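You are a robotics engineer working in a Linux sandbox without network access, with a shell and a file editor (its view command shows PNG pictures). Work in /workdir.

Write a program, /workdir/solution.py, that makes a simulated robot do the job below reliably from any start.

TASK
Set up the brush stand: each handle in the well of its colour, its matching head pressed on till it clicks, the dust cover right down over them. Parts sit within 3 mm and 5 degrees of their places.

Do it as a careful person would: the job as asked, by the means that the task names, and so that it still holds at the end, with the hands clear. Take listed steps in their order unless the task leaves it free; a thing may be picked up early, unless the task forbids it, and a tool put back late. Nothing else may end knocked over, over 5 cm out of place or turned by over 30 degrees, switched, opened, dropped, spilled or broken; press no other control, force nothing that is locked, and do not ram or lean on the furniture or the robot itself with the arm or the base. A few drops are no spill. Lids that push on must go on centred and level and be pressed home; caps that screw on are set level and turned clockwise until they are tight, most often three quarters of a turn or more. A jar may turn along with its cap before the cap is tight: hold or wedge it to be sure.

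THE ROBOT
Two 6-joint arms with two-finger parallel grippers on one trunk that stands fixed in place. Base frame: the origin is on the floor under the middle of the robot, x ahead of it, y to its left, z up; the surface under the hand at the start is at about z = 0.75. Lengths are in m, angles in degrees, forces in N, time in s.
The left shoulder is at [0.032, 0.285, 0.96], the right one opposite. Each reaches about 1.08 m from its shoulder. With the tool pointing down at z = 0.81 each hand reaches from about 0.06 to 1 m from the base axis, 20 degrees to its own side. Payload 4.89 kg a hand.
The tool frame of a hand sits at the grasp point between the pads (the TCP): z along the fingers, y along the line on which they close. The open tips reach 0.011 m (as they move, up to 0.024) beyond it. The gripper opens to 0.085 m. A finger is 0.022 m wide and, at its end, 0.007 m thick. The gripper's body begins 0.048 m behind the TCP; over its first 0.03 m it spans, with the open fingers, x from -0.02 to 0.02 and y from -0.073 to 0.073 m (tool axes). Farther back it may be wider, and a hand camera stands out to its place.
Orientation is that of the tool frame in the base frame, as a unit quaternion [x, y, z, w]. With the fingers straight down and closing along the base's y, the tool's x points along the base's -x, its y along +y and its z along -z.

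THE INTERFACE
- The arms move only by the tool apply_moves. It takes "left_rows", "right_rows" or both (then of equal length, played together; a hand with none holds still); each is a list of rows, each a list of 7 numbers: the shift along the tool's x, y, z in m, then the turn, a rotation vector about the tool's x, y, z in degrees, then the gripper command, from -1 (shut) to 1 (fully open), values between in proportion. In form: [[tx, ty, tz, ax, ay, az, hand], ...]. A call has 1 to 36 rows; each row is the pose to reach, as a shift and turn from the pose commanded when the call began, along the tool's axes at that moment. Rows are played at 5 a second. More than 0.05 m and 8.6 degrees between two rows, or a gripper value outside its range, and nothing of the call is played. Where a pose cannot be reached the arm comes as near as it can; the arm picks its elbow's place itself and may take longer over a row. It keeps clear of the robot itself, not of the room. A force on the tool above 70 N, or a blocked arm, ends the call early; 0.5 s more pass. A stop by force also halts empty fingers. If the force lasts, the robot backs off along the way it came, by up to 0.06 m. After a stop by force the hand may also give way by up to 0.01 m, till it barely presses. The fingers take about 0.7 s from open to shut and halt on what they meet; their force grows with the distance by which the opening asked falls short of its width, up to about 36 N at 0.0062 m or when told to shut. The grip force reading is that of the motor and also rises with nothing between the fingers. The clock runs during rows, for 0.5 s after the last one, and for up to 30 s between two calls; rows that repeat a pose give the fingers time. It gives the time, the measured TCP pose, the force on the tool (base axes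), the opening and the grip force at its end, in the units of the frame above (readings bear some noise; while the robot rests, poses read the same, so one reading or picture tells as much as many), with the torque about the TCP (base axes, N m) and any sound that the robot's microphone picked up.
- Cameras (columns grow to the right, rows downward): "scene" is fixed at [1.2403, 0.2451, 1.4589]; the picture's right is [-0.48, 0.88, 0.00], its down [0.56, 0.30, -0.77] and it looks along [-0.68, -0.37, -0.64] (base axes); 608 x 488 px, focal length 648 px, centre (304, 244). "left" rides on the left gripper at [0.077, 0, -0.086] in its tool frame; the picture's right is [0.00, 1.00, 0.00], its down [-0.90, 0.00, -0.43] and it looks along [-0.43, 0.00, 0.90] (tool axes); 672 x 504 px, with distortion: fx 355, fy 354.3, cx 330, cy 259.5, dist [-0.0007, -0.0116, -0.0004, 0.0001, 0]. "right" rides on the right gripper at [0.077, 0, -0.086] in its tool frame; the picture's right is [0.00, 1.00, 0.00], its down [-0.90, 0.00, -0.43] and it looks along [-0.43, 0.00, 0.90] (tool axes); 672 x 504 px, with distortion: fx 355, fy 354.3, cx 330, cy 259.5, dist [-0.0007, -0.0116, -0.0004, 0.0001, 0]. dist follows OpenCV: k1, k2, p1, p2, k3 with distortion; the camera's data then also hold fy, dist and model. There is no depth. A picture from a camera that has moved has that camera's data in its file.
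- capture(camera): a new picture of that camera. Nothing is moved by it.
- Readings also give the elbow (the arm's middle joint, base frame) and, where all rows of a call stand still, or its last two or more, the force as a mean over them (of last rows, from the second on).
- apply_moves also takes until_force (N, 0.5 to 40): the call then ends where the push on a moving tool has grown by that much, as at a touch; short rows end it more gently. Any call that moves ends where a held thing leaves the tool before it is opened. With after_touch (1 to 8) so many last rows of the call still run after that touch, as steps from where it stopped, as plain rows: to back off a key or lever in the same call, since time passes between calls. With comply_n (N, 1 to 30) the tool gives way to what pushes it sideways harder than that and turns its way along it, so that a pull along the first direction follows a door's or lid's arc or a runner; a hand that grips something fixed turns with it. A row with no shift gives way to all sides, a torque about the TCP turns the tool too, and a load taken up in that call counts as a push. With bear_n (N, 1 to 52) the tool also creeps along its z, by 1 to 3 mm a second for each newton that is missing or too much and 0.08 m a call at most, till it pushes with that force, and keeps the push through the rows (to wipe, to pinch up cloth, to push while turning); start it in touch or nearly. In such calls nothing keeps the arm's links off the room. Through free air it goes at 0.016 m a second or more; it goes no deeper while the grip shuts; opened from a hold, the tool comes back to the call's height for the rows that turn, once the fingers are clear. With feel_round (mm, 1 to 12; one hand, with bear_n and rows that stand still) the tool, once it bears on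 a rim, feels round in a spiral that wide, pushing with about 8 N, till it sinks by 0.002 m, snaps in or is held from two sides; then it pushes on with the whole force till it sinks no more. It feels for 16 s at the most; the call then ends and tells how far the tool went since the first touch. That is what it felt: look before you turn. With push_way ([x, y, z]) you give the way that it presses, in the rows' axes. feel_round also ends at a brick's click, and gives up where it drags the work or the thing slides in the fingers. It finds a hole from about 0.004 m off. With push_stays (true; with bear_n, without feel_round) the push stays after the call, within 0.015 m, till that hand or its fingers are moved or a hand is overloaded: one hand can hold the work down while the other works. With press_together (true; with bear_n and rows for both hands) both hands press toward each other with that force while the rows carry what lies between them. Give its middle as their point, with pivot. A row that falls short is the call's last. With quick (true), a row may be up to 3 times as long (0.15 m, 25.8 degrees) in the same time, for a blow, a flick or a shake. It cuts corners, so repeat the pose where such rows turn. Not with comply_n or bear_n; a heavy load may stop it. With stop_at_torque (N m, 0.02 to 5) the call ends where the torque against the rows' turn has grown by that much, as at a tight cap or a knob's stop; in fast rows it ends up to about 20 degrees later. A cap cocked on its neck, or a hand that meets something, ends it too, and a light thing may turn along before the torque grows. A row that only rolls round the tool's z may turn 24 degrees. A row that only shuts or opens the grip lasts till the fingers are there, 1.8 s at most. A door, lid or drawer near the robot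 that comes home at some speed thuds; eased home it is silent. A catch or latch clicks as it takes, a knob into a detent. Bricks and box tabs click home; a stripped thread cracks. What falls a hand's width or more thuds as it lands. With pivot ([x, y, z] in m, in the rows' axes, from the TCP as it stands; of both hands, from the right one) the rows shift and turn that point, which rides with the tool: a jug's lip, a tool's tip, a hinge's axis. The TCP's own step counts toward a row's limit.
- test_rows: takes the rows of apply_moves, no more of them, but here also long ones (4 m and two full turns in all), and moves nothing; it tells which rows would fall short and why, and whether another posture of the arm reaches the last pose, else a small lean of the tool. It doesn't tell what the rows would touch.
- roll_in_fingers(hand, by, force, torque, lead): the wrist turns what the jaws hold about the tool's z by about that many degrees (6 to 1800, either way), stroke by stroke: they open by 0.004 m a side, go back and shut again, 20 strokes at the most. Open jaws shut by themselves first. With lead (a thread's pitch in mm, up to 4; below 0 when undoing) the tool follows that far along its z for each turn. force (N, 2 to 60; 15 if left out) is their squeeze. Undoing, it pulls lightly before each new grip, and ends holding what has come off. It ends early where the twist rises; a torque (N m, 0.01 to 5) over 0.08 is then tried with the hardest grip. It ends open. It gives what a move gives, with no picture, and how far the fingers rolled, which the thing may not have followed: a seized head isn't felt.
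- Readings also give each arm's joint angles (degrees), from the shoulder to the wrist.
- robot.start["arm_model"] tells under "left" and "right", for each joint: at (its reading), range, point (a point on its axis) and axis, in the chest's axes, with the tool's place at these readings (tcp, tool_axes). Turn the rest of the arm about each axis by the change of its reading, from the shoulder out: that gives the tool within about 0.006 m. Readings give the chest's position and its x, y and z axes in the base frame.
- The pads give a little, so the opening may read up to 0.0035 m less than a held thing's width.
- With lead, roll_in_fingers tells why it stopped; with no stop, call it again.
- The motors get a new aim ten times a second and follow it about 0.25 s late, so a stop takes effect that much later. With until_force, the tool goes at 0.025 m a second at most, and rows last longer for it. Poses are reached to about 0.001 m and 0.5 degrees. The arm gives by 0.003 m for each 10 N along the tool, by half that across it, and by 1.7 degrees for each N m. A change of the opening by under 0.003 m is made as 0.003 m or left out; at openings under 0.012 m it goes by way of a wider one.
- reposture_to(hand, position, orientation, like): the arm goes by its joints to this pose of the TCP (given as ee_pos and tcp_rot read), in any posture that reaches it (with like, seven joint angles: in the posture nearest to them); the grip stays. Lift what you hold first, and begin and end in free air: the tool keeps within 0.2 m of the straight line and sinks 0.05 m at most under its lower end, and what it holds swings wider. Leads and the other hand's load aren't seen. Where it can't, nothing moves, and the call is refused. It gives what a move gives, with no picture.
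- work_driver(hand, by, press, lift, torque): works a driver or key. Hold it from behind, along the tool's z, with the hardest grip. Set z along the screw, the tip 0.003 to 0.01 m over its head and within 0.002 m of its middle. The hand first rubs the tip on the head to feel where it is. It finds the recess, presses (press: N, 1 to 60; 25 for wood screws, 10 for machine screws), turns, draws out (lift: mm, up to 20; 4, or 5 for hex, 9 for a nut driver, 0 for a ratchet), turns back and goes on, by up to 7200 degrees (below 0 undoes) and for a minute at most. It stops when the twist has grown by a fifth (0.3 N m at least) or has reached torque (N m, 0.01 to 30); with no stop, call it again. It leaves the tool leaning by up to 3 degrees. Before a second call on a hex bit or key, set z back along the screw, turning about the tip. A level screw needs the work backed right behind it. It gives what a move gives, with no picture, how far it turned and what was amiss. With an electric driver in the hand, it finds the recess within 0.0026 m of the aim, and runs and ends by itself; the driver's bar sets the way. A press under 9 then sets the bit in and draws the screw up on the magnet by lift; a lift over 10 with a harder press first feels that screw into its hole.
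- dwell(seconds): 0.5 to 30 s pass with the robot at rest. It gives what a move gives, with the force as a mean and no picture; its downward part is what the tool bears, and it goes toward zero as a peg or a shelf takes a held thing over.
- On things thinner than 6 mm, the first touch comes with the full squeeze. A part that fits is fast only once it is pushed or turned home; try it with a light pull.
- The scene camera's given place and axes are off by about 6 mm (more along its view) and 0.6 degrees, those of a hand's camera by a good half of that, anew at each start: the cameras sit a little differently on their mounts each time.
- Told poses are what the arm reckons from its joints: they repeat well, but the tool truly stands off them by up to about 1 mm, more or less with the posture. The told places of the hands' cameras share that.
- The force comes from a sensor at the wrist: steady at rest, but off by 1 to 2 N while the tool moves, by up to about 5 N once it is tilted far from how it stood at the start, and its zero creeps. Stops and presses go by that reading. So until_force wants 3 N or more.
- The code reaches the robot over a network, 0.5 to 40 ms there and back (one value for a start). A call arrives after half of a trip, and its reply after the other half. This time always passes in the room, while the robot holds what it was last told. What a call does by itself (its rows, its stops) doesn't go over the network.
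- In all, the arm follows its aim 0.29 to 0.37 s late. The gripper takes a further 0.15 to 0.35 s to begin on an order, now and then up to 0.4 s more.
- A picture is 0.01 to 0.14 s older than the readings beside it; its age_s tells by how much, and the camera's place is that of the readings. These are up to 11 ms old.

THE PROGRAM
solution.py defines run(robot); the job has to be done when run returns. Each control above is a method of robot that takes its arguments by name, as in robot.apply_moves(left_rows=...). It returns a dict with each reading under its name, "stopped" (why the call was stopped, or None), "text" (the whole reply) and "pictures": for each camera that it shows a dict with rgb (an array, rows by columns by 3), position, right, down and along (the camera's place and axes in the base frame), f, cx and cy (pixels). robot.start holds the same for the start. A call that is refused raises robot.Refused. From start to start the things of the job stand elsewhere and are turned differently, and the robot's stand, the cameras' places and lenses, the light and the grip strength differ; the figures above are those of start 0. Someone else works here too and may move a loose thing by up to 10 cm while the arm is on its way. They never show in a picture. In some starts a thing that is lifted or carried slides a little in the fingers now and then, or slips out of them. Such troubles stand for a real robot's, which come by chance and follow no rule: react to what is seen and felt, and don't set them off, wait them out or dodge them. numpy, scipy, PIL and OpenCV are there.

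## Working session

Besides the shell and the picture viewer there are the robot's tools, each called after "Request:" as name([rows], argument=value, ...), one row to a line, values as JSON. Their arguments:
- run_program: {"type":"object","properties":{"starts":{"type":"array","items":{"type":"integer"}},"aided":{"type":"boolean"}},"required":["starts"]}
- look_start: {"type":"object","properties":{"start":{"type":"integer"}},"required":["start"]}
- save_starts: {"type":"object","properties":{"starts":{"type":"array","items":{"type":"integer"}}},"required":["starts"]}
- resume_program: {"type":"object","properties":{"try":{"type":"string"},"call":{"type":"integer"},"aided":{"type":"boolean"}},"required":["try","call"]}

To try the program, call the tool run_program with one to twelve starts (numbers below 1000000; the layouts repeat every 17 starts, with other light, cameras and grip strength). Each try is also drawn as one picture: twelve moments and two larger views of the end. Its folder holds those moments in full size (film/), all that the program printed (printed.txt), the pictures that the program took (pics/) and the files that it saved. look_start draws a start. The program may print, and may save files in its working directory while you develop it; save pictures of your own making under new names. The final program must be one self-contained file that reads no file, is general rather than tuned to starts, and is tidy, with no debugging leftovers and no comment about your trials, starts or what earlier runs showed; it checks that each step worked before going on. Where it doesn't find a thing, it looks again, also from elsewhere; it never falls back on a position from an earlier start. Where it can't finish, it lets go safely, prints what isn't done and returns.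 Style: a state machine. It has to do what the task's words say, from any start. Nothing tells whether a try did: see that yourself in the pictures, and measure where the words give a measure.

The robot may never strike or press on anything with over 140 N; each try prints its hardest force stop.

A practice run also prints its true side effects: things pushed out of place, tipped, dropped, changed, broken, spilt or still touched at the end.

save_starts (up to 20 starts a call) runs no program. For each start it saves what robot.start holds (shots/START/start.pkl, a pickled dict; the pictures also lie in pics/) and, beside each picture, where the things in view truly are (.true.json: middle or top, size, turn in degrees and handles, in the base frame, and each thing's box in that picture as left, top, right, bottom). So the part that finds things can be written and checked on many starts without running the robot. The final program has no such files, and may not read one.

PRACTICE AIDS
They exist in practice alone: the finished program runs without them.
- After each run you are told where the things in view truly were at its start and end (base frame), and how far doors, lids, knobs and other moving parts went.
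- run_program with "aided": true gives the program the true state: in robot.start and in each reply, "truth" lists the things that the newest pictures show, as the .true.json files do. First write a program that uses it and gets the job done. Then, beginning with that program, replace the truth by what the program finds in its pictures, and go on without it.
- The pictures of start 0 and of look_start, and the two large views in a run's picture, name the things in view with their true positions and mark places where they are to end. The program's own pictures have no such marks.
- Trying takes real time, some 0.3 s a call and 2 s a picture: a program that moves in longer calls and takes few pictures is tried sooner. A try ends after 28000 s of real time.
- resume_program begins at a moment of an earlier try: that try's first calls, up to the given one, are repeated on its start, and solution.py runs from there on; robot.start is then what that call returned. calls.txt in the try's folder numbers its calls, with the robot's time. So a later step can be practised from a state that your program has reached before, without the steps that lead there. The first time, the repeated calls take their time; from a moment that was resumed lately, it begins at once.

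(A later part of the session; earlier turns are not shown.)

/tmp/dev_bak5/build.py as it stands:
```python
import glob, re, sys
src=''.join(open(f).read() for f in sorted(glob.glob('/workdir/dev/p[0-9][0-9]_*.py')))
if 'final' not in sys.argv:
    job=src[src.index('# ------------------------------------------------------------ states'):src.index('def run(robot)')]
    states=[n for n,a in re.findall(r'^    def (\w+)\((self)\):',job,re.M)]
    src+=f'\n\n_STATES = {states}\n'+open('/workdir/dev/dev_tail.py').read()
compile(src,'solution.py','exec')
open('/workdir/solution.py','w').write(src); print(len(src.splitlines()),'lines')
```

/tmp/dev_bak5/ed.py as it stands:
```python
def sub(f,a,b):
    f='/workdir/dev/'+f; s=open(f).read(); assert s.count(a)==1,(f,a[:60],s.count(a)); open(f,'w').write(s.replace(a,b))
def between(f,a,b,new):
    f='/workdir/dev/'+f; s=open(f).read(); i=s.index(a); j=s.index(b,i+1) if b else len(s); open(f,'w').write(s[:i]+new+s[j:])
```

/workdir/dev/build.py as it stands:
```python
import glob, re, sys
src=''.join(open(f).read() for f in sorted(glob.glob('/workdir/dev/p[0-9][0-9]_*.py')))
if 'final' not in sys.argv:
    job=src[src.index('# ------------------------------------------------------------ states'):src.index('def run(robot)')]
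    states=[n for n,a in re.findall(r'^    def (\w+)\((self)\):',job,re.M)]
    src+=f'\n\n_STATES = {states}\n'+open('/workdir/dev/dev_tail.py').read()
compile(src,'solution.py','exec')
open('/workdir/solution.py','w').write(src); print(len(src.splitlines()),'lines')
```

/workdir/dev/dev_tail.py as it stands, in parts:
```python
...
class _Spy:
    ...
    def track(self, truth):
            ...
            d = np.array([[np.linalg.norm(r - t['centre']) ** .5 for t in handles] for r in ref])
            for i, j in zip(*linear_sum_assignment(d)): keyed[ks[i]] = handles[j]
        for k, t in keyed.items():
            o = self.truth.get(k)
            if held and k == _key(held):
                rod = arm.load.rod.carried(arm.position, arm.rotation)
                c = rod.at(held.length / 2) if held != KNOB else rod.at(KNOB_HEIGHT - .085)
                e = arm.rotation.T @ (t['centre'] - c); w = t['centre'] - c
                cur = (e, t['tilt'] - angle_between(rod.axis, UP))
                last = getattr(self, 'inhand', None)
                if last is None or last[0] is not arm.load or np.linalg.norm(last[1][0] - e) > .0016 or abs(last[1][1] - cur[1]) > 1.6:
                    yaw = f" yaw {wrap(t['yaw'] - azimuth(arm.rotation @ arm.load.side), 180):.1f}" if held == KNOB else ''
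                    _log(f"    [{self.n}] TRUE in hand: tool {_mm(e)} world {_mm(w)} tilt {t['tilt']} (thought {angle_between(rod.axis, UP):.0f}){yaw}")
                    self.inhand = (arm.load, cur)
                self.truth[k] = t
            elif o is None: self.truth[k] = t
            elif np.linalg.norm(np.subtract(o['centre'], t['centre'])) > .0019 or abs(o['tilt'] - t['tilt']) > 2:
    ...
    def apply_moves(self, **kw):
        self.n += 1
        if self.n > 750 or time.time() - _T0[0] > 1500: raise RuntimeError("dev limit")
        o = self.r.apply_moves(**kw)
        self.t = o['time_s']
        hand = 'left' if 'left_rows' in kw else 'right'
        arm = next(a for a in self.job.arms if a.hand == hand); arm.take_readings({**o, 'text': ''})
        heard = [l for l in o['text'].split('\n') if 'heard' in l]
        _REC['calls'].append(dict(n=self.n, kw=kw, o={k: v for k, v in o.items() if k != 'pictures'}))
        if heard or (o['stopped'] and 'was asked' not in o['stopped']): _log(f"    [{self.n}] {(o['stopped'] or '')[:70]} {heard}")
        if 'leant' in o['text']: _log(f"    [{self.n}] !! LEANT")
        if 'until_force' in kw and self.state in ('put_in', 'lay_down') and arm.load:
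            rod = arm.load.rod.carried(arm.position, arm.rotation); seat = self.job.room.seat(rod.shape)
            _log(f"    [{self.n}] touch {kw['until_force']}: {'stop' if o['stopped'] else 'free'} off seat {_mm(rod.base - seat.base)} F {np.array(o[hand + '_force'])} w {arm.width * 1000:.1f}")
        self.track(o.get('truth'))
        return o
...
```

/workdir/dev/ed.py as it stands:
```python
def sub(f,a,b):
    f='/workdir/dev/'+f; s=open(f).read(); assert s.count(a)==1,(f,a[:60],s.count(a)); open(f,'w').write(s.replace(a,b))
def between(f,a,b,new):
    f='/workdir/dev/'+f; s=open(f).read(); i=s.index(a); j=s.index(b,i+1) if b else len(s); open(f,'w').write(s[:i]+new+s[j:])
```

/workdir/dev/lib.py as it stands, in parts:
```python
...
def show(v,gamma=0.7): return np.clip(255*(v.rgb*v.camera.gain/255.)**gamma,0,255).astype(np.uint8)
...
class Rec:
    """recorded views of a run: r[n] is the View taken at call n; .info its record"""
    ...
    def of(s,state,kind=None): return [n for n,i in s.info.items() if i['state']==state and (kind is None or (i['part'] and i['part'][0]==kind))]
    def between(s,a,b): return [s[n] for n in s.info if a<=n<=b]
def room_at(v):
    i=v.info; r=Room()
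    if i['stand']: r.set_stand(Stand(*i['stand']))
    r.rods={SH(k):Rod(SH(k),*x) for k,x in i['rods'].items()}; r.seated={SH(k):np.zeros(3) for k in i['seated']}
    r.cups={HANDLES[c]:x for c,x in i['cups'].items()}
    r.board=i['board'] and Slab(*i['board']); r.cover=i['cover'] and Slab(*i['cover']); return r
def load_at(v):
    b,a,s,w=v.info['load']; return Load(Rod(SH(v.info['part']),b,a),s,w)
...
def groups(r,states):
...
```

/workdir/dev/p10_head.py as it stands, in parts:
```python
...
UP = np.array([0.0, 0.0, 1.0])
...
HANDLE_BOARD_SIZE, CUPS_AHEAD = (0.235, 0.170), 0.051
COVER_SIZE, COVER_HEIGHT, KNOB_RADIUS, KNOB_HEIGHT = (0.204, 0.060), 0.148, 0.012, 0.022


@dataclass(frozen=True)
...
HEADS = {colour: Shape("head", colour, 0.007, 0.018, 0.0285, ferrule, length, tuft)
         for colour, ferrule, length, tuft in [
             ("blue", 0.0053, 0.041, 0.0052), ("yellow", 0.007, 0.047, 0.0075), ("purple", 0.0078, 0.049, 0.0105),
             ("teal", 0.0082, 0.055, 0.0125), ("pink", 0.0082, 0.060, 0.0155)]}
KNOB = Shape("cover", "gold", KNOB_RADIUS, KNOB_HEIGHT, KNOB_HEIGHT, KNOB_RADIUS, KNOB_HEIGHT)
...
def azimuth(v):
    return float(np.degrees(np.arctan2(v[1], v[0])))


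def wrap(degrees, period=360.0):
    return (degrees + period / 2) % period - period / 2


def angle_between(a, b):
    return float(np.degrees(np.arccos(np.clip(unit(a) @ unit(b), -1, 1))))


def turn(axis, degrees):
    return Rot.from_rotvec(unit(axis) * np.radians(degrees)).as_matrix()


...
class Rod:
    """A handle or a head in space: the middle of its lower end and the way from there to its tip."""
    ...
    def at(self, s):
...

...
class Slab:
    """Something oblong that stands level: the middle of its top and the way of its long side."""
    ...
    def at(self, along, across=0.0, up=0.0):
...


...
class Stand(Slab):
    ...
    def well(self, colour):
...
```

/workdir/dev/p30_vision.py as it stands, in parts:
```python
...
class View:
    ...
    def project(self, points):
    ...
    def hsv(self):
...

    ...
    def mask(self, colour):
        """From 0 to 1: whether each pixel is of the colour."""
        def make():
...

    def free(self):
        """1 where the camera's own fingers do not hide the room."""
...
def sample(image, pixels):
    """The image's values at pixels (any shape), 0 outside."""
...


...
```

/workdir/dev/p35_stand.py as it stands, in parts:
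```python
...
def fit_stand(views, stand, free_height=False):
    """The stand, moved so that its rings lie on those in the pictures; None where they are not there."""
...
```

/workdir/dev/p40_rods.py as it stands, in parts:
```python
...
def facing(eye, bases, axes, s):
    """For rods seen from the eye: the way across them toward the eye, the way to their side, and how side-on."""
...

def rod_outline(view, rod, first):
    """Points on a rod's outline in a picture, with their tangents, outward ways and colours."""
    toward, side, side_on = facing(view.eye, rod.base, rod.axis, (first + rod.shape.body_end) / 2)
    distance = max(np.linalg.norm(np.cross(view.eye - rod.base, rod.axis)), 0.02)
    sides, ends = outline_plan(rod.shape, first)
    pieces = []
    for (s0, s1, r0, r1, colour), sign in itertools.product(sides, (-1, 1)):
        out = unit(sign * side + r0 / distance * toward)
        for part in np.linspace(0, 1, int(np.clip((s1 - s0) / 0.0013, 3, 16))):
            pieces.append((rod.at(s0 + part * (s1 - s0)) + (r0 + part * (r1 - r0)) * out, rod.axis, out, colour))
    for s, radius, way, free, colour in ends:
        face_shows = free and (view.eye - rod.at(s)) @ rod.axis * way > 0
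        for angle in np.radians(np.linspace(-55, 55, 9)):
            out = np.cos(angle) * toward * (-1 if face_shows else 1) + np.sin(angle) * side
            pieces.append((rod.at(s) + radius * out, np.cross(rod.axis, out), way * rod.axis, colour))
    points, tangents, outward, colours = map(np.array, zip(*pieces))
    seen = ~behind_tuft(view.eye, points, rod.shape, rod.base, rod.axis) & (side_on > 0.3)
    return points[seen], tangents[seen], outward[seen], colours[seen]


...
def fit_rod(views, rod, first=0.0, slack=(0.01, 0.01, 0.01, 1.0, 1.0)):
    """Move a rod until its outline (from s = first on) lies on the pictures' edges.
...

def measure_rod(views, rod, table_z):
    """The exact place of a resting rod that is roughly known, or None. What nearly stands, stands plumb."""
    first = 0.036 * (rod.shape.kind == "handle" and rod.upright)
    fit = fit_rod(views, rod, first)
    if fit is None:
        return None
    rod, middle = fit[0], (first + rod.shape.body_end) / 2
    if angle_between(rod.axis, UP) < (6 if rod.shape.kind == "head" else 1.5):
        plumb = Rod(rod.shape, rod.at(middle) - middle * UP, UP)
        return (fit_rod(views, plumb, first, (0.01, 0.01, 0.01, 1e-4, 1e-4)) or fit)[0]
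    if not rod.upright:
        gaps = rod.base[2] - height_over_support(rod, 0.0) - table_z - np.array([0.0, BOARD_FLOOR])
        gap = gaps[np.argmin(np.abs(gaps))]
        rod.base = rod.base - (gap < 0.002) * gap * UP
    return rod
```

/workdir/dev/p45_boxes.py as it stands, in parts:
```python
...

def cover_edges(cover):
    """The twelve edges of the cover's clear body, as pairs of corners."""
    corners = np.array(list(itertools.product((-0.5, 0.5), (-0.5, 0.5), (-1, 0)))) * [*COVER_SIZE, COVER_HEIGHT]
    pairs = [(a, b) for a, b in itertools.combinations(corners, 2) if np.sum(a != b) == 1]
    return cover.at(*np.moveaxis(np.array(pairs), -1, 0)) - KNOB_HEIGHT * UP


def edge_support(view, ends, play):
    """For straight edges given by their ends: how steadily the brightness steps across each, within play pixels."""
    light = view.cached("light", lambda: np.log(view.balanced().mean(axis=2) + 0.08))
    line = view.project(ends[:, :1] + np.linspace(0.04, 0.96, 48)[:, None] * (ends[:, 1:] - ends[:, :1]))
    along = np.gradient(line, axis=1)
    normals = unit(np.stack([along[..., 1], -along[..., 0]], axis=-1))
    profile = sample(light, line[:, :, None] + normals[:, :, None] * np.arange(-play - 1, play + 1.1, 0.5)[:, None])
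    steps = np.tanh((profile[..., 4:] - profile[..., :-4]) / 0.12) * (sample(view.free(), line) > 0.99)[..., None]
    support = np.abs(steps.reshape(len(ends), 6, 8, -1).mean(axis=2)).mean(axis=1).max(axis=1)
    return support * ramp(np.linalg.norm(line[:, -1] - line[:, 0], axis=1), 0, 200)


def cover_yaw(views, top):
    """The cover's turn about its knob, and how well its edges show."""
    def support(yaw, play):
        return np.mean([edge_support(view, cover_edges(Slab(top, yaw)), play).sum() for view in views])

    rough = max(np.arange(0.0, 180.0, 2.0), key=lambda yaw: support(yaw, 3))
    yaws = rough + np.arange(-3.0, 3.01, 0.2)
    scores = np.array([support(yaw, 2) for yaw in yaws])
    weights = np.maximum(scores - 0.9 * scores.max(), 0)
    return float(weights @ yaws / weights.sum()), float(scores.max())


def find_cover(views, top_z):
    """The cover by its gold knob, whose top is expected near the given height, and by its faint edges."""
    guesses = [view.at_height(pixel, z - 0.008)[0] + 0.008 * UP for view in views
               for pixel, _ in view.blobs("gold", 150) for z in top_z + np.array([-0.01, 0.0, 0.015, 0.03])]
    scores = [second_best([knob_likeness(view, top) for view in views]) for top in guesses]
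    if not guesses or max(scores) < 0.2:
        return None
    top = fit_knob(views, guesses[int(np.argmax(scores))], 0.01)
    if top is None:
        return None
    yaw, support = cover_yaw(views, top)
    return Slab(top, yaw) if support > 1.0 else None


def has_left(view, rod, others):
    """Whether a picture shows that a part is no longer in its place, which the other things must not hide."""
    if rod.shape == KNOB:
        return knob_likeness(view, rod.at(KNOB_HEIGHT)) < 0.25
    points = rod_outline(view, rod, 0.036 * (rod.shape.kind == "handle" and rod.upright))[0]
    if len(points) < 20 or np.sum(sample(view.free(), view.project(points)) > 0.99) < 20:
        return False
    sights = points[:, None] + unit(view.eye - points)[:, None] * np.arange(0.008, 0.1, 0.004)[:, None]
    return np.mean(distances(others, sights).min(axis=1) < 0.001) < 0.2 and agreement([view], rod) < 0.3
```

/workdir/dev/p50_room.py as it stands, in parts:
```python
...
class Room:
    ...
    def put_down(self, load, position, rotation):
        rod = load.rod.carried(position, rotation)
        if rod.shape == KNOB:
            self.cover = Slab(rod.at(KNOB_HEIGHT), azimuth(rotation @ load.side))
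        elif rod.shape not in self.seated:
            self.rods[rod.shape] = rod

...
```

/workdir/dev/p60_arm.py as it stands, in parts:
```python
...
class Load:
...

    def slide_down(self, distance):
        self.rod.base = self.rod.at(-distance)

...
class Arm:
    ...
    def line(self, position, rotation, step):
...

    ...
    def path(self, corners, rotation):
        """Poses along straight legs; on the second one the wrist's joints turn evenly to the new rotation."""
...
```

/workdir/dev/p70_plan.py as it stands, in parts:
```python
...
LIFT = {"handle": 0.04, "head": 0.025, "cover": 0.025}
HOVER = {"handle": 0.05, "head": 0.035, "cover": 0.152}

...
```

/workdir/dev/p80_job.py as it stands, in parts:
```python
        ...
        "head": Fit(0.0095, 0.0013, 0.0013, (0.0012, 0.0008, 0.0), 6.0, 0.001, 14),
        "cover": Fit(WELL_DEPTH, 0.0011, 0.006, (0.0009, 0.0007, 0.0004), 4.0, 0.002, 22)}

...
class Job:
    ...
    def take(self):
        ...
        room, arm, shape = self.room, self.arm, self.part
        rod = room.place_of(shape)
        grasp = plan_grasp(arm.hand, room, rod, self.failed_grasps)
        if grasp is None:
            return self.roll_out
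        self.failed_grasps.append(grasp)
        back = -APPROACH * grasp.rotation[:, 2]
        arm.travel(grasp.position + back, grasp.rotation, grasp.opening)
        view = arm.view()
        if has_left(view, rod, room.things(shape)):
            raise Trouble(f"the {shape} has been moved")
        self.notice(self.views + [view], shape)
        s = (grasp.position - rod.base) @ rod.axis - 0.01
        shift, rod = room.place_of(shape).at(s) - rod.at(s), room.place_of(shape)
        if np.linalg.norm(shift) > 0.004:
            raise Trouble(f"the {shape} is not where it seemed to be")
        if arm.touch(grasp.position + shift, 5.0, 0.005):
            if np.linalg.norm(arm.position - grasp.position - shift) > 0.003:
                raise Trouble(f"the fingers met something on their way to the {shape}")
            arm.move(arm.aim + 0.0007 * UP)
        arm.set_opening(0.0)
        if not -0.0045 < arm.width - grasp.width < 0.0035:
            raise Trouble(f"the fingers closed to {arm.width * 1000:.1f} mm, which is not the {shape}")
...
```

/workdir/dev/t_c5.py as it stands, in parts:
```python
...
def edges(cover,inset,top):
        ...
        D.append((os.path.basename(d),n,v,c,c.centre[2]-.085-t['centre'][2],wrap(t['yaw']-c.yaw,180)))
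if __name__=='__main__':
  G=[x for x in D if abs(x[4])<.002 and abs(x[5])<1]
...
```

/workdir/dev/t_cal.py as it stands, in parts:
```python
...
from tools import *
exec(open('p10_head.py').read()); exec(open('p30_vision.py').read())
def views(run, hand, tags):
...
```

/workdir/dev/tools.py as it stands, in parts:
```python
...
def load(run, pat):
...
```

```bash
cd /workdir/dev; cat > t_c6.py <<'EOF'
exec(open('t_c5.py').read().replace("__name__=='__main__'","0"))
def sup(v,c,play,model): return sum(edge_support(v,edges(c,i,t),play).sum() for i,t in model)
for name,model in dict(one=[(.0012,.0005)],two=[(.0012,.0005),(.003,.004)]).items():
  errs=[];line=[]
  for d,n,v,c,tdz,tyaw in D:
    best=max(((sup(v,Slab(c.centre-dz*UP,c.yaw+dy),3,model),dz,dy) for dz in np.arange(-.002,.0141,.0015) for dy in np.arange(-8,8.1,.8)))
    g=np.array([(sup(v,Slab(c.centre-dz*UP,c.yaw+dy),1.5,model),dz,dy) for dz in best[1]+np.arange(-.0015,.00151,.0005) for dy in best[2]+np.arange(-1.4,1.41,.2)])
    w=np.maximum(g[:,0]-.93*g[:,0].max(),0); fine=w@g/w.sum()
    errs.append((fine[1]*1000-tdz*1000,fine[2]-(tyaw if abs(tyaw)>1 else 0)))
    line.append(f"{fine[0]:.1f}:{fine[2]:.1f}"+(f"/{tyaw:.1f}" if abs(tyaw)>.6 else ''))
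  e=np.array(errs); print(name,e.mean(0),e.std(0),np.abs(e).max(0)); print(' '.join(line))
EOF
python3 t_c6.py
```

```text
one [0.86 0.19] [1.34 0.25] [4.16 0.63]
6.0:0.0 5.2:0.1 5.5:-0.1 4.8:0.1 5.6:-0.2 4.1:-0.3 5.0:0.1 4.3:0.6/0.7 3.6:0.5 3.4:0.5 3.4:0.6 4.3:0.3 3.5:0.5 3.9:0.2 3.7:0.4 5.0:0.3 3.9:0.2 4.3:0.2 3.2:0.4 5.8:0.2 4.9:0.2 6.3:0.0 4.9:0.0 5.4:0.2 4.2:0.4 6.2:0.0 4.9:0.4 5.6:0.0 5.3:-0.0 3.8:1.8/1.9 5.4:0.0 4.3:-0.0 3.3:0.6 2.5:-0.1 3.3:0.3 2.9:0.3 6.0:-0.3 5.1:-0.1 3.4:0.6 3.0:3.3/3.1 3.4:0.5 3.3:0.5
two [0.27 0.14] [0.39 0.24] [1.43 0.66]
10.5:-0.1 8.8:0.1 9.2:-0.1 8.9:0.1 9.7:-0.1 7.8:-0.2 8.6:0.2 8.3:0.5/0.7 6.3:0.2 5.8:0.7 5.5:0.6 7.9:0.2 7.3:0.6 7.0:0.0 6.3:0.1 8.8:0.1 7.1:0.3 7.6:0.2 6.3:0.2 9.9:0.2 8.2:0.1 10.9:0.0 8.5:0.1 9.3:0.1 8.2:0.3 10.7:0.1 8.7:0.2 10.2:0.1 9.3:-0.2 7.7:1.4/1.9 9.4:-0.1 8.3:0.2 5.7:0.5 4.4:-0.1 5.7:0.3 5.4:0.5 10.2:-0.2 9.6:-0.1 5.7:0.3 5.4:3.5/3.1 6.0:0.2 5.5:0.2
```

```bash
cd /workdir/dev; cat > t_slip.py <<'EOF'
import glob,re,sys
def nums(s): return [float(x) for x in re.findall(r'-?\d+\.?\d*',s)]
for d in sorted(glob.glob('/workdir/runs/0*/log.txt')):
    ctx=None; last=None
    for l in open(d):
        if l.startswith('['):
            ctx=l.strip()
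            if ' take ' in l: last=None
        if 'TRUE in hand' in l:
            tool=nums(l.split('tool')[1].split(']')[0]); tilt=nums(l.split('tilt')[1])
            cur=(tool,tilt[0]-tilt[1])
            if last and 'put_in' not in ctx and 'recover' not in ctx and (max(abs(a-b) for a,b in zip(tool,last[0]))>2 or abs(cur[1]-last[1])>2): print(d.split('/')[-2],ctx,l.strip()[:130])
            last=cur
EOF
python3 t_slip.py | cut -c1-200
```

```text
010_start1 [211] t=398 carry blue head r [212] TRUE in hand: tool [-0.4 -0.1 -0.6] world [-0.4 -0.1  0.7] tilt 2 (thought 0)
010_start1 [255] t=479 carry yellow head r [256] TRUE in hand: tool [-0.8 -0.4 -0.5] world [-0.  -0.4  0.9] tilt 2 (thought 0)
011_start3 [145] t=279 carry blue head r [146] TRUE in hand: tool [ 0.8 -0.9  0.8] world [ 0.1 -0.8 -1.2] tilt 12 (thought 12)
011_start3 [204] t=429 lay_down blue head r [205] TRUE in hand: tool [-0.9  0.2  1.6] world [ 0.2 -0.4 -1.8] tilt 92 (thought 93)
011_start3 [222] t=469 carry blue head r [223] TRUE in hand: tool [ 1.1 -0.7  1.5] world [ 0.8 -0.6 -1.8] tilt 1 (thought 0)
011_start4 [53] t=92 carry blue handle r [54] TRUE in hand: tool [146.4  -9.7  78.8] world [ -48.   -15.7 -158.7] tilt 88 (thought 1)
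011_start6 [210] t=418 carry yellow head r [211] TRUE in hand: tool [ 13.6 -17.8  46.3] world [-13.5  25.8 -42.4] tilt 88 (thought 80)
012_start10 [159] t=296 carry yellow head r [160] TRUE in hand: tool [-0.5  0.2 -1.2] world [-0.7 -0.4  1.1] tilt 3 (thought 0)
012_start11 [217] t=425 carry blue head r [218] TRUE in hand: tool [-0.6 -0.3  0.1] world [ 0.5 -0.2  0.5] tilt 3 (thought 0)
012_start12 [214] t=428 carry blue head r [215] TRUE in hand: tool [ 54.9 -52.9   2.4] world [-29.9 -53.  -46.1] tilt 95 (thought 0)
012_start8 [144] t=262 carry blue head r [145] TRUE in hand: tool [ 0.7  0.1 -0.4] world [-0.7 -0.  -0.3] tilt 3 (thought 0)
012_start8 [238] t=457 carry dust cover r [239] TRUE in hand: tool [3.1 0.7 4.5] world [-0.2  0.7 -5.5] tilt 0 (thought 0) yaw 0.7
014_start13 [216] t=450 carry blue head r [217] TRUE in hand: tool [ 0.1 -0.3  0.2] world [ 0.1 -0.3 -0.2] tilt 4 (thought 0)
014_start14 [161] t=272 carry purple handle r [163] TRUE in hand: tool [-0.  0.  1.] world [ 0.4  0.8 -0.5] tilt 5 (thought 0)
014_start16 [240] t=486 carry blue head r [241] TRUE in hand: tool [ 1.4 -0.2 -0.7] world [-1.3 -0.2 -0.8] tilt 4 (thought 0)
014_start7 [262] t=546 carry blue head r [263] TRUE in hand: tool [ 0.2  0.1 -0.4] world [-0.4  0.1  0.1] tilt 2 (thought 0)
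015_start100 [56] t=99 lay_down purple handle r [57] TRUE in hand: tool [-43.7  27.6  -3.5] world [ 30.5 -26.2 -32.6] tilt 48 (thought 93)
015_start100 [155] t=296 take blue handle r [162] TRUE in hand: tool [-1.3  0.1  2.6] world [ 0.  -0.3 -2.9] tilt 82 (thought 91)
015_start100 [162] t=311 carry blue handle r [163] TRUE in hand: tool [-0.4  0.   2.9] world [ 2.6  0.4 -1.2] tilt 9 (thought 0)
015_start100 [219] t=404 lay_down blue handle r [220] TRUE in hand: tool [-0.9  0.5  2.1] world [-0.3 -0.6 -2.3] tilt 80 (thought 90)
015_start100 [219] t=404 lay_down blue handle r [221] TRUE in hand: tool [-0.9 -0.2  1.3] world [ 0.1  0.1 -1.6] tilt 90 (thought 90)
015_start100 [269] t=509 lay_down pink handle r [270] TRUE in hand: tool [-3.9  0.1  2.3] world [-1.1  1.7 -4. ] tilt 77 (thought 90)
015_start100 [269] t=509 lay_down pink handle r [271] TRUE in hand: tool [-2.5 -0.2  0.7] world [-0.6  1.6 -2. ] tilt 90 (thought 90)
015_start100 [296] t=556 take blue handle r [304] TRUE in hand: tool [-0.4  0.1  1. ] world [-0.  -0.3 -1.1] tilt 87 (thought 91)
015_start100 [304] t=571 carry blue handle r [305] TRUE in hand: tool [-0.2  0.5  1.4] world [ 1.1  0.8 -0.6] tilt 4 (thought 0)
015_start100 [334] t=639 lay_down pink handle r [335] TRUE in hand: tool [ 0.3 -1.5 17.1] world [ 13.1   2.1 -10.8] tilt 0 (thought 55)
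015_start205 [105] t=202 lay_down yellow handle r [106] TRUE in hand: tool [ 2.   0.4 -1.3] world [ 0.3 -0.2  2.4] tilt 104 (thought 91)
015_start205 [105] t=202 lay_down yellow handle r [107] TRUE in hand: tool [ 2.4  0.4 -1.8] world [ 0.2 -0.3  3. ] tilt 110 (thought 90)
015_start205 [151] t=290 lay_down yellow handle r [152] TRUE in hand: tool [-3.1 -0.3  2.4] world [-0.3 -1.4 -3.6] tilt 67 (thought 90)
015_start205 [151] t=290 lay_down yellow handle r [153] TRUE in hand: tool [-3.  -0.4  2. ] world [-0.4 -1.5 -3.2] tilt 61 (thought 90)
015_start205 [188] t=360 lay_down blue handle r [189] TRUE in hand: tool [-40.9   6.2 -19.8] world [-24.9  31.2 -22.5] tilt 78 (thought 90)
015_start23 [58] t=102 lay_down purple handle r [59] TRUE in hand: tool [-38.   12.7  21.8] world [ 40.3  -8.1 -19.7] tilt 0 (thought 53)
015_start23 [97] t=165 lay_down pink handle r [98] TRUE in hand: tool [-50.1   5.7  11.4] world [ 23.   40.5 -22.4] tilt 0 (thought 57)
015_start23 [152] t=264 lay_down blue handle r [153] TRUE in hand: tool [-14.3  -5.1  30.4] world [ 24.6  12.9 -19.5] tilt 0 (thought 51)
015_start23 [333] t=627 carry blue head r [334] TRUE in hand: tool [-0.2  0.5  0. ] world [-0.   0.5  0.2] tilt 2 (thought 0)
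015_start307 [70] t=120 lay_down purple handle r [71] TRUE in hand: tool [-44.3  -3.   15.1] world [ 36.3 -21.1 -20.9] tilt 1 (thought 54)
015_start307 [109] t=185 lay_down pink handle r [110] TRUE in hand: tool [-44.8  -3.5  15.6] world [ 37.7 -18.7 -22.3] tilt 0 (thought 55)
015_start307 [148] t=248 lay_down yellow handle r [149] TRUE in hand: tool [-38.3  -3.   24.1] world [ 36.4  18.  -20.2] tilt 0 (thought 53)
015_start307 [187] t=309 lay_down blue handle r [188] TRUE in hand: tool [-27.3   8.1  21.9] world [ 23.6  19.8 -18.4] tilt 0 (thought 48)
015_start307 [364] t=671 carry dust cover l [365] TRUE in hand: tool [ 621.9 -139.2  599.5] world [-332.6  -75.1 -805.8] tilt 152 (thought 0) yaw 80.0
016_start100 [256] t=517 carry dust cover r [257] TRUE in hand: tool [ 5.2 -0.2  6.7] world [-0.4 -0.3 -8.5] tilt 0 (thought 0) yaw 1.9
016_start100 [327] t=632 lay_down dust cover r [328] TRUE in hand: tool [ 3.8 -0.1  4.1] world [-0.6 -0.5 -5.6] tilt 1 (thought 0) yaw 2.1
016_start23 [101] t=182 carry blue handle r [102] TRUE in hand: tool [68.8 14.5 71.1] world [ -3.   14.2 -98.9] tilt 90 (thought 0)
016_start23 [175] t=326 carry blue handle l [176] TRUE in hand: tool [ 3.2 -0.4  1. ] world [-0.9 -0.4 -3.3] tilt 1 (thought 0)
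016_start23 [218] t=422 carry blue head r [219] TRUE in hand: tool [-0.   0.7 -0.5] world [-0.4  0.7  0.3] tilt 2 (thought 0)
016_start307 [211] t=411 carry yellow head r [212] TRUE in hand: tool [14.3  0.5 10.6] world [  0.7   0.6 -17.8] tilt 179 (thought 0)
016_start307 [216] t=425 lay_down yellow head r [217] TRUE in hand: tool [14.7 -0.1 11.2] world [-0.2 18.4 -1.4] tilt 92 (thought 89)
016_start307 [239] t=470 carry yellow head r [240] TRUE in hand: tool [15.1  0.5 10.5] world [  1.7   0.7 -18.3] tilt 178 (thought 0)
016_start307 [245] t=485 lay_down yellow head r [246] TRUE in hand: tool [16.   0.1 11.3] world [ 0.  19.4 -2.2] tilt 93 (thought 89)
016_start307 [268] t=532 carry yellow head r [269] TRUE in hand: tool [15.   0.6 10.3] world [  0.6   0.7 -18.2] tilt 179 (thought 0)
016_start307 [274] t=547 lay_down yellow head r [275] TRUE in hand: tool [15.5  0.2 10.7] world [ 0.1 18.8 -1.1] tilt 92 (thought 89)
016_start307 [298] t=595 carry yellow head r [299] TRUE in hand: tool [14.3  1.2 11.6] world [  1.    1.4 -18.3] tilt 178 (thought 0)
016_start307 [304] t=609 lay_down yellow head r [305] TRUE in hand: tool [14.9 -0.4 11.9] world [-0.3 19.  -1.2] tilt 92 (thought 89)
016_start307 [304] t=609 lay_down yellow head r [306] TRUE in hand: tool [14.8  0.4 12.5] world [ 0.5 19.3 -1.7] tilt 89 (thought 89)
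016_start307 [327] t=655 carry yellow head r [328] TRUE in hand: tool [-43.7 -22.6  24.8] world [-11.4 -27.3 -46.4] tilt 88 (thought 89)
016_start307 [353] t=697 lay_down blue head r [354] TRUE in hand: tool [-22.5 -47.1  26.8] world [ 21.6 -44.4 -31.7] tilt 95 (thought 95)
016_start31 [145] t=282 carry blue head r [147] TRUE in hand: tool [ 0.6 -0.4 -0.2] world [ 0.1 -0.6 -0.4] tilt 1 (thought 0)
```

```bash
cd /workdir/dev; cp -r /workdir/dev /tmp/dev_bak6; cat > /tmp/e2.py <<'EOF'
import sys; sys.path.insert(0,'/workdir/dev')
from ed import sub, between
sub('p40_rods.py','''def measure_rod(views, rod, table_z):
    """The exact place of a resting rod that is roughly known, or None. What nearly stands, stands plumb."""
    first = 0.036 * (rod.shape.kind == "handle" and rod.upright)
    fit = fit_rod(views, rod, first)
''','''def right_way_round(views, rod):
    """A yellow rod looks much the same from either end, but its gold piece is the redder one."""
    s, lead = np.linspace(0.002, 0.007, 4)[:, None], 0.0
    for view in views:
        toward, side, _ = facing(view.eye, rod.base, rod.axis, 0.0)
        across = 0.004 * toward + np.outer([-0.002, 0.0, 0.002], side)
        pixels = view.project(rod.at(np.array([s, rod.shape.gold_end - s])) + across)
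        weights = sample(view.mask("yellow") * view.free(), pixels).prod(axis=0)
        lead += np.sum(weights * np.subtract(*sample(view.hsv()[0], pixels)))
    return rod if lead >= 0 else Rod(rod.shape, rod.at(rod.shape.gold_end), -rod.axis)


def measure_rod(views, rod, table_z):
    """The exact place of a resting rod that is roughly known, or None. What nearly stands, stands plumb."""
    if rod.shape.colour == "yellow" and not rod.upright:
        rod = right_way_round(views, rod)
    first = first_seen(rod)
    fit = fit_rod(views, rod, first)
''')
sub('p40_rods.py','''def rod_outline(view, rod, first):''','''def first_seen(rod):
    """From where on a rod shows: the foot of a standing handle is hidden in its cup or well."""
    return 0.036 * (rod.shape.kind == "handle" and rod.upright)


def rod_outline(view, rod, first):''')
sub('p45_boxes.py','rod_outline(view, rod, 0.036 * (rod.shape.kind == "handle" and rod.upright))[0]','rod_outline(view, rod, first_seen(rod))[0]')
between('p45_boxes.py','def cover_edges(cover):','def edge_support','''def cover_edges(cover):
    """The edges of the cover's clear body, outside and inside, as pairs of corners."""
    corners = np.array(list(itertools.product((-0.5, 0.5), (-0.5, 0.5), (0, 1))))
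    pairs = np.array([(a, b) for a, b in itertools.combinations(corners, 2) if np.sum(a != b) == 1])
    edges = np.concatenate([pairs * (np.array([*COVER_SIZE, COVER_HEIGHT]) - inset) for inset in COVER_INSETS])
    return cover.at(*np.moveaxis(edges, -1, 0)) - (KNOB_HEIGHT + COVER_HEIGHT) * UP


''')
between('p45_boxes.py','def cover_yaw(views, top):','def find_cover','''def fit_cover(views, cover, drops, turns):
    """Of the given drops and turns of the cover, those that suit its edges best, and how well these show."""
    def tried(drops, turns, play):
        grid = np.array(list(itertools.product(drops, turns)))
        edges = [cover_edges(Slab(cover.centre - drop * UP, cover.yaw + turned)) for drop, turned in grid]
        return grid, np.array([np.mean([edge_support(view, ends, play).sum() for view in views]) for ends in edges])

    grid, scores = tried(drops, turns, 3)
    drop, turned = grid[np.argmax(scores)]
    grid, scores = tried(drop + np.linspace(-0.0015, 0.0015, 7), turned + np.linspace(-2, 2, 21), 1.5)
    return *np.average(grid, axis=0, weights=np.maximum(scores - 0.93 * scores.max(), 1e-9)), scores.max()


''')
sub('p45_boxes.py','''    yaw, support = cover_yaw(views, top)
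    return Slab(top, yaw) if support > 1.0 else None
''','''    _, yaw, support = fit_cover(views, Slab(top, 0.0), [0.0], np.arange(0.0, 180.0, 2.0))
    return Slab(top, yaw) if support > 2.0 else None


def follow_held_cover(view, load):
    """Correct the load where the picture shows that the cover has slid or turned in the fingers."""
    drop, turned, support = fit_cover([view], load.cover(view.position, view.rotation),
                                      np.arange(-0.0015, 0.015, 0.0015), np.arange(-14, 14.1, 0.8))
    if support > 3.0 and (drop > 0.002 or abs(turned) > 0.9):
        load.slide_down(drop)
        load.side = turn(load.rod.axis, turned) @ load.side
''')
sub('p10_head.py','''COVER_SIZE, COVER_HEIGHT, KNOB_RADIUS, KNOB_HEIGHT = (0.204, 0.060), 0.148, 0.012, 0.022
''','''COVER_SIZE, COVER_HEIGHT, KNOB_RADIUS, KNOB_HEIGHT = (0.204, 0.060), 0.148, 0.012, 0.022
COVER_INSETS = [(0.0024, 0.0024, 0.0005), (0.006, 0.006, 0.004)]
''')
sub('p60_arm.py','''    def slide_down(self, distance):''','''    def cover(self, position, rotation):
        """The held cover in the base frame."""
        return Slab(position + rotation @ self.rod.at(KNOB_HEIGHT), azimuth(rotation @ self.side))

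    def slide_down(self, distance):''')
sub('p50_room.py','self.cover = Slab(rod.at(KNOB_HEIGHT), azimuth(rotation @ load.side))','self.cover = load.cover(position, rotation)')
sub('p80_job.py','''        view = arm.view()
        stand = fit_stand([view], room.stand)
        if not stand:
            return self.put_in if self.stand_refound or shape == KNOB else self.refind_stand
''','''        view = arm.view()
        if shape == KNOB:
            follow_held_cover(view, arm.load)
        stand = fit_stand([view], room.stand)
        if not stand:
            return self.put_in if self.stand_refound or shape == KNOB else self.refind_stand
''')
sub('p80_job.py','(0.0009, 0.0007, 0.0004), 4.0, 0.002, 22)','(0.0009, 0.0007, 0.0005), 4.0, 0.002, 16)')
sub('p70_plan.py','"cover": 0.152}','"cover": 0.158}')
EOF
python3 /tmp/e2.py; cat > t_c7.py <<'EOF'
from lib import *
import os
for d in sorted(glob.glob('/workdir/runs/01[246]_start*')):
    if not os.path.exists(d+'/rec.pkl'): continue
    r=Rec(os.path.basename(d)); out=[]
    for g in groups(r,('locate','inspect','calibrate','overview')):
        i=r.info[g[-1]]
        if i['state']=='overview': vs=[r[g[-1]]]
        elif i['state']=='calibrate' and g[-1]==max(r.of('calibrate')): vs=[r[n] for n in r.of('calibrate')[-2:]]
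        elif i['part'] and i['part'][0]=='cover' and len(g)==2: vs=[r[n] for n in g]
        else: continue
        t=vs[-1].info['truth'].get('dust cover'); t0=time.time()
        c=find_cover(vs,.928)
        if c is None: out.append(f"{i['state'][:3]}:None"); continue
        s=fit_cover(vs,c,[0.],[0.])
        out.append(f"{i['state'][:3]}:{wrap(c.yaw-t['yaw'],180):.1f}/{wrap(c.yaw-i['cover'][1],180) if i['cover'] else 0:.1f} s{s[2]:.1f} dz{s[0]*1000:.1f}")
    for n in [n for n in r.of('carry','cover')]:
        v=r[n]; L=load_at(v); s0=L.side.copy(); b0=L.rod.base.copy(); t1=time.time(); follow_held_cover(v,L); out.append(f"held {angle_between(s0,L.side):.1f} {np.linalg.norm(b0-L.rod.base)*1000:.1f}")
    print(os.path.basename(d),' | '.join(out))
print(t1-t0,time.time()-t1)
r=Rec('016_start307'); v=r[204]; room=room_at(v); rod=room.rods[HEADS['yellow']]; m=measure_rod(r.between(200,204),rod,.75); print(m.at(.0235),v.info['truth']['blending brush head']['centre'],m.axis)
EOF
python3 t_c7.py
```

```text
012_start10 ove:None | ove:-1.2/0.0 s6.4 dz0.9 | cal:None | loc:-0.3/0.1 s9.1 dz0.4 | held 0.0 0.0
012_start11 ove:0.8/0.0 s6.0 dz1.1 | cal:None | loc:0.3/0.2 s8.9 dz0.3 | held 0.0 0.0
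012_start12 ove:0.5/0.0 s4.9 dz1.2 | cal:None | loc:-0.0/10.0 s9.4 dz0.4 | held 0.0 0.0
012_start7 ove:None | ove:0.6/0.0 s5.2 dz1.0 | cal:None
012_start8 ove:0.3/0.0 s6.0 dz0.3 | cal:None | loc:0.1/-0.1 s8.4 dz0.5 | held 0.5 5.3
012_start9 ove:0.0/0.0 s6.1 dz1.2 | cal:None | loc:-0.1/-0.0 s8.8 dz0.1 | held 0.0 0.0 | held 0.0 0.0
014_start13 ove:0.5/0.0 s7.3 dz0.4 | cal:-0.0/-0.3 s8.7 dz0.2 | loc:0.5/0.4 s8.7 dz-0.0 | ins:0.1/0.3 s7.5 dz0.1 | held 0.0 0.0
014_start14 ove:0.8/0.0 s6.0 dz1.0 | cal:0.9/0.8 s8.1 dz0.6 | loc:0.8/-0.2 s9.1 dz0.2 | ins:-0.2/0.1 s7.5 dz-0.1 | held 0.0 0.0
014_start15 ove:-0.1/0.0 s4.4 dz1.3 | cal:-0.2/-0.2 s8.2 dz0.9 | loc:-0.5/-0.6 s8.5 dz0.4 | ins:0.0/0.0 s7.9 dz0.3 | held 0.0 0.0
014_start16 ove:0.3/0.0 s5.6 dz1.1 | cal:0.4/-0.4 s9.7 dz0.1 | loc:0.3/-0.2 s8.1 dz-0.1 | ins:-0.1/0.0 s7.3 dz0.5 | held 0.0 0.0
014_start4 ove:None | ove:0.7/0.0 s6.4 dz0.7 | cal:0.2/-0.4 s8.3 dz0.9 | loc:0.3/-0.0 s8.6 dz0.6 | ins:-0.0/-0.2 s7.1 dz0.0 | held 0.0 0.0
014_start7 ove:None | ove:0.5/0.0 s5.4 dz0.8 | cal:0.5/-0.4 s8.8 dz0.6 | loc:0.5/-0.0 s9.5 dz0.4 | ins:-0.2/0.0 s7.6 dz0.6 | held 0.0 0.0
016_start100 ove:1.0/0.0 s3.9 dz1.0 | cal:-0.7/-1.6 s8.1 dz1.0 | loc:-0.3/0.2 s8.9 dz0.4 | loc:-0.2/1.9 s9.0 dz0.6 | ins:-0.0/-0.2 s7.0 dz0.2 | held 1.4 8.3 | held 0.0 0.0
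016_start20 ove:0.7/0.0 s5.8 dz1.4 | cal:0.3/0.0 s9.0 dz0.4 | loc:0.6/0.2 s8.3 dz0.4 | ins:0.0/0.2 s7.0 dz0.3 | held 0.0 0.0
016_start205 ove:None | ove:-0.0/0.0 s6.1 dz0.2 | cal:-0.4/0.1 s8.5 dz0.4 | loc:0.0/0.4 s8.6 dz0.3 | ins:-0.2/0.2 s7.2 dz0.2 | held 0.0 0.0
016_start23 ove:-0.1/0.0 s5.9 dz1.0 | cal:-0.2/-0.1 s8.7 dz0.3 | loc:-0.2/-0.0 s8.8 dz0.2 | ins:0.2/-0.3 s7.6 dz0.1 | held 0.0 0.0
016_start307 ove:0.1/0.0 s6.8 dz1.2 | cal:-0.3/-0.4 s8.7 dz0.5 | loc:-0.0/0.1 s8.2 dz0.7 | held 3.5 0.0
016_start31 ove:0.7/0.0 s4.5 dz1.3 | cal:-0.2/-1.6 s9.2 dz0.9 | loc:0.2/0.3 s8.8 dz0.1 | ins:-0.3/0.2 s7.5 dz-0.1 | held 0.0 0.0
0.5151550769805908 0.370790958404541
[ 0.71 -0.19  0.76] [0.709, -0.191, 0.757] [-0.1   0.99  0.05]
```

```bash
cd /workdir/dev; sed -i 's/time.time() - _T0\[0\] > 1500/time.time() - _T0[0] > 3600/' dev_tail.py; python3 - <<'EOF'
from ed import sub
sub('dev_tail.py',"cur = (e, t['tilt'] - angle_between(rod.axis, UP))","cur = (e, t['tilt'] - angle_between(rod.axis, UP) + (wrap(t['yaw'] - azimuth(arm.rotation @ arm.load.side), 180) if held == KNOB else 0))")
EOF
python3 build.py
```

```text
2154 lines
```

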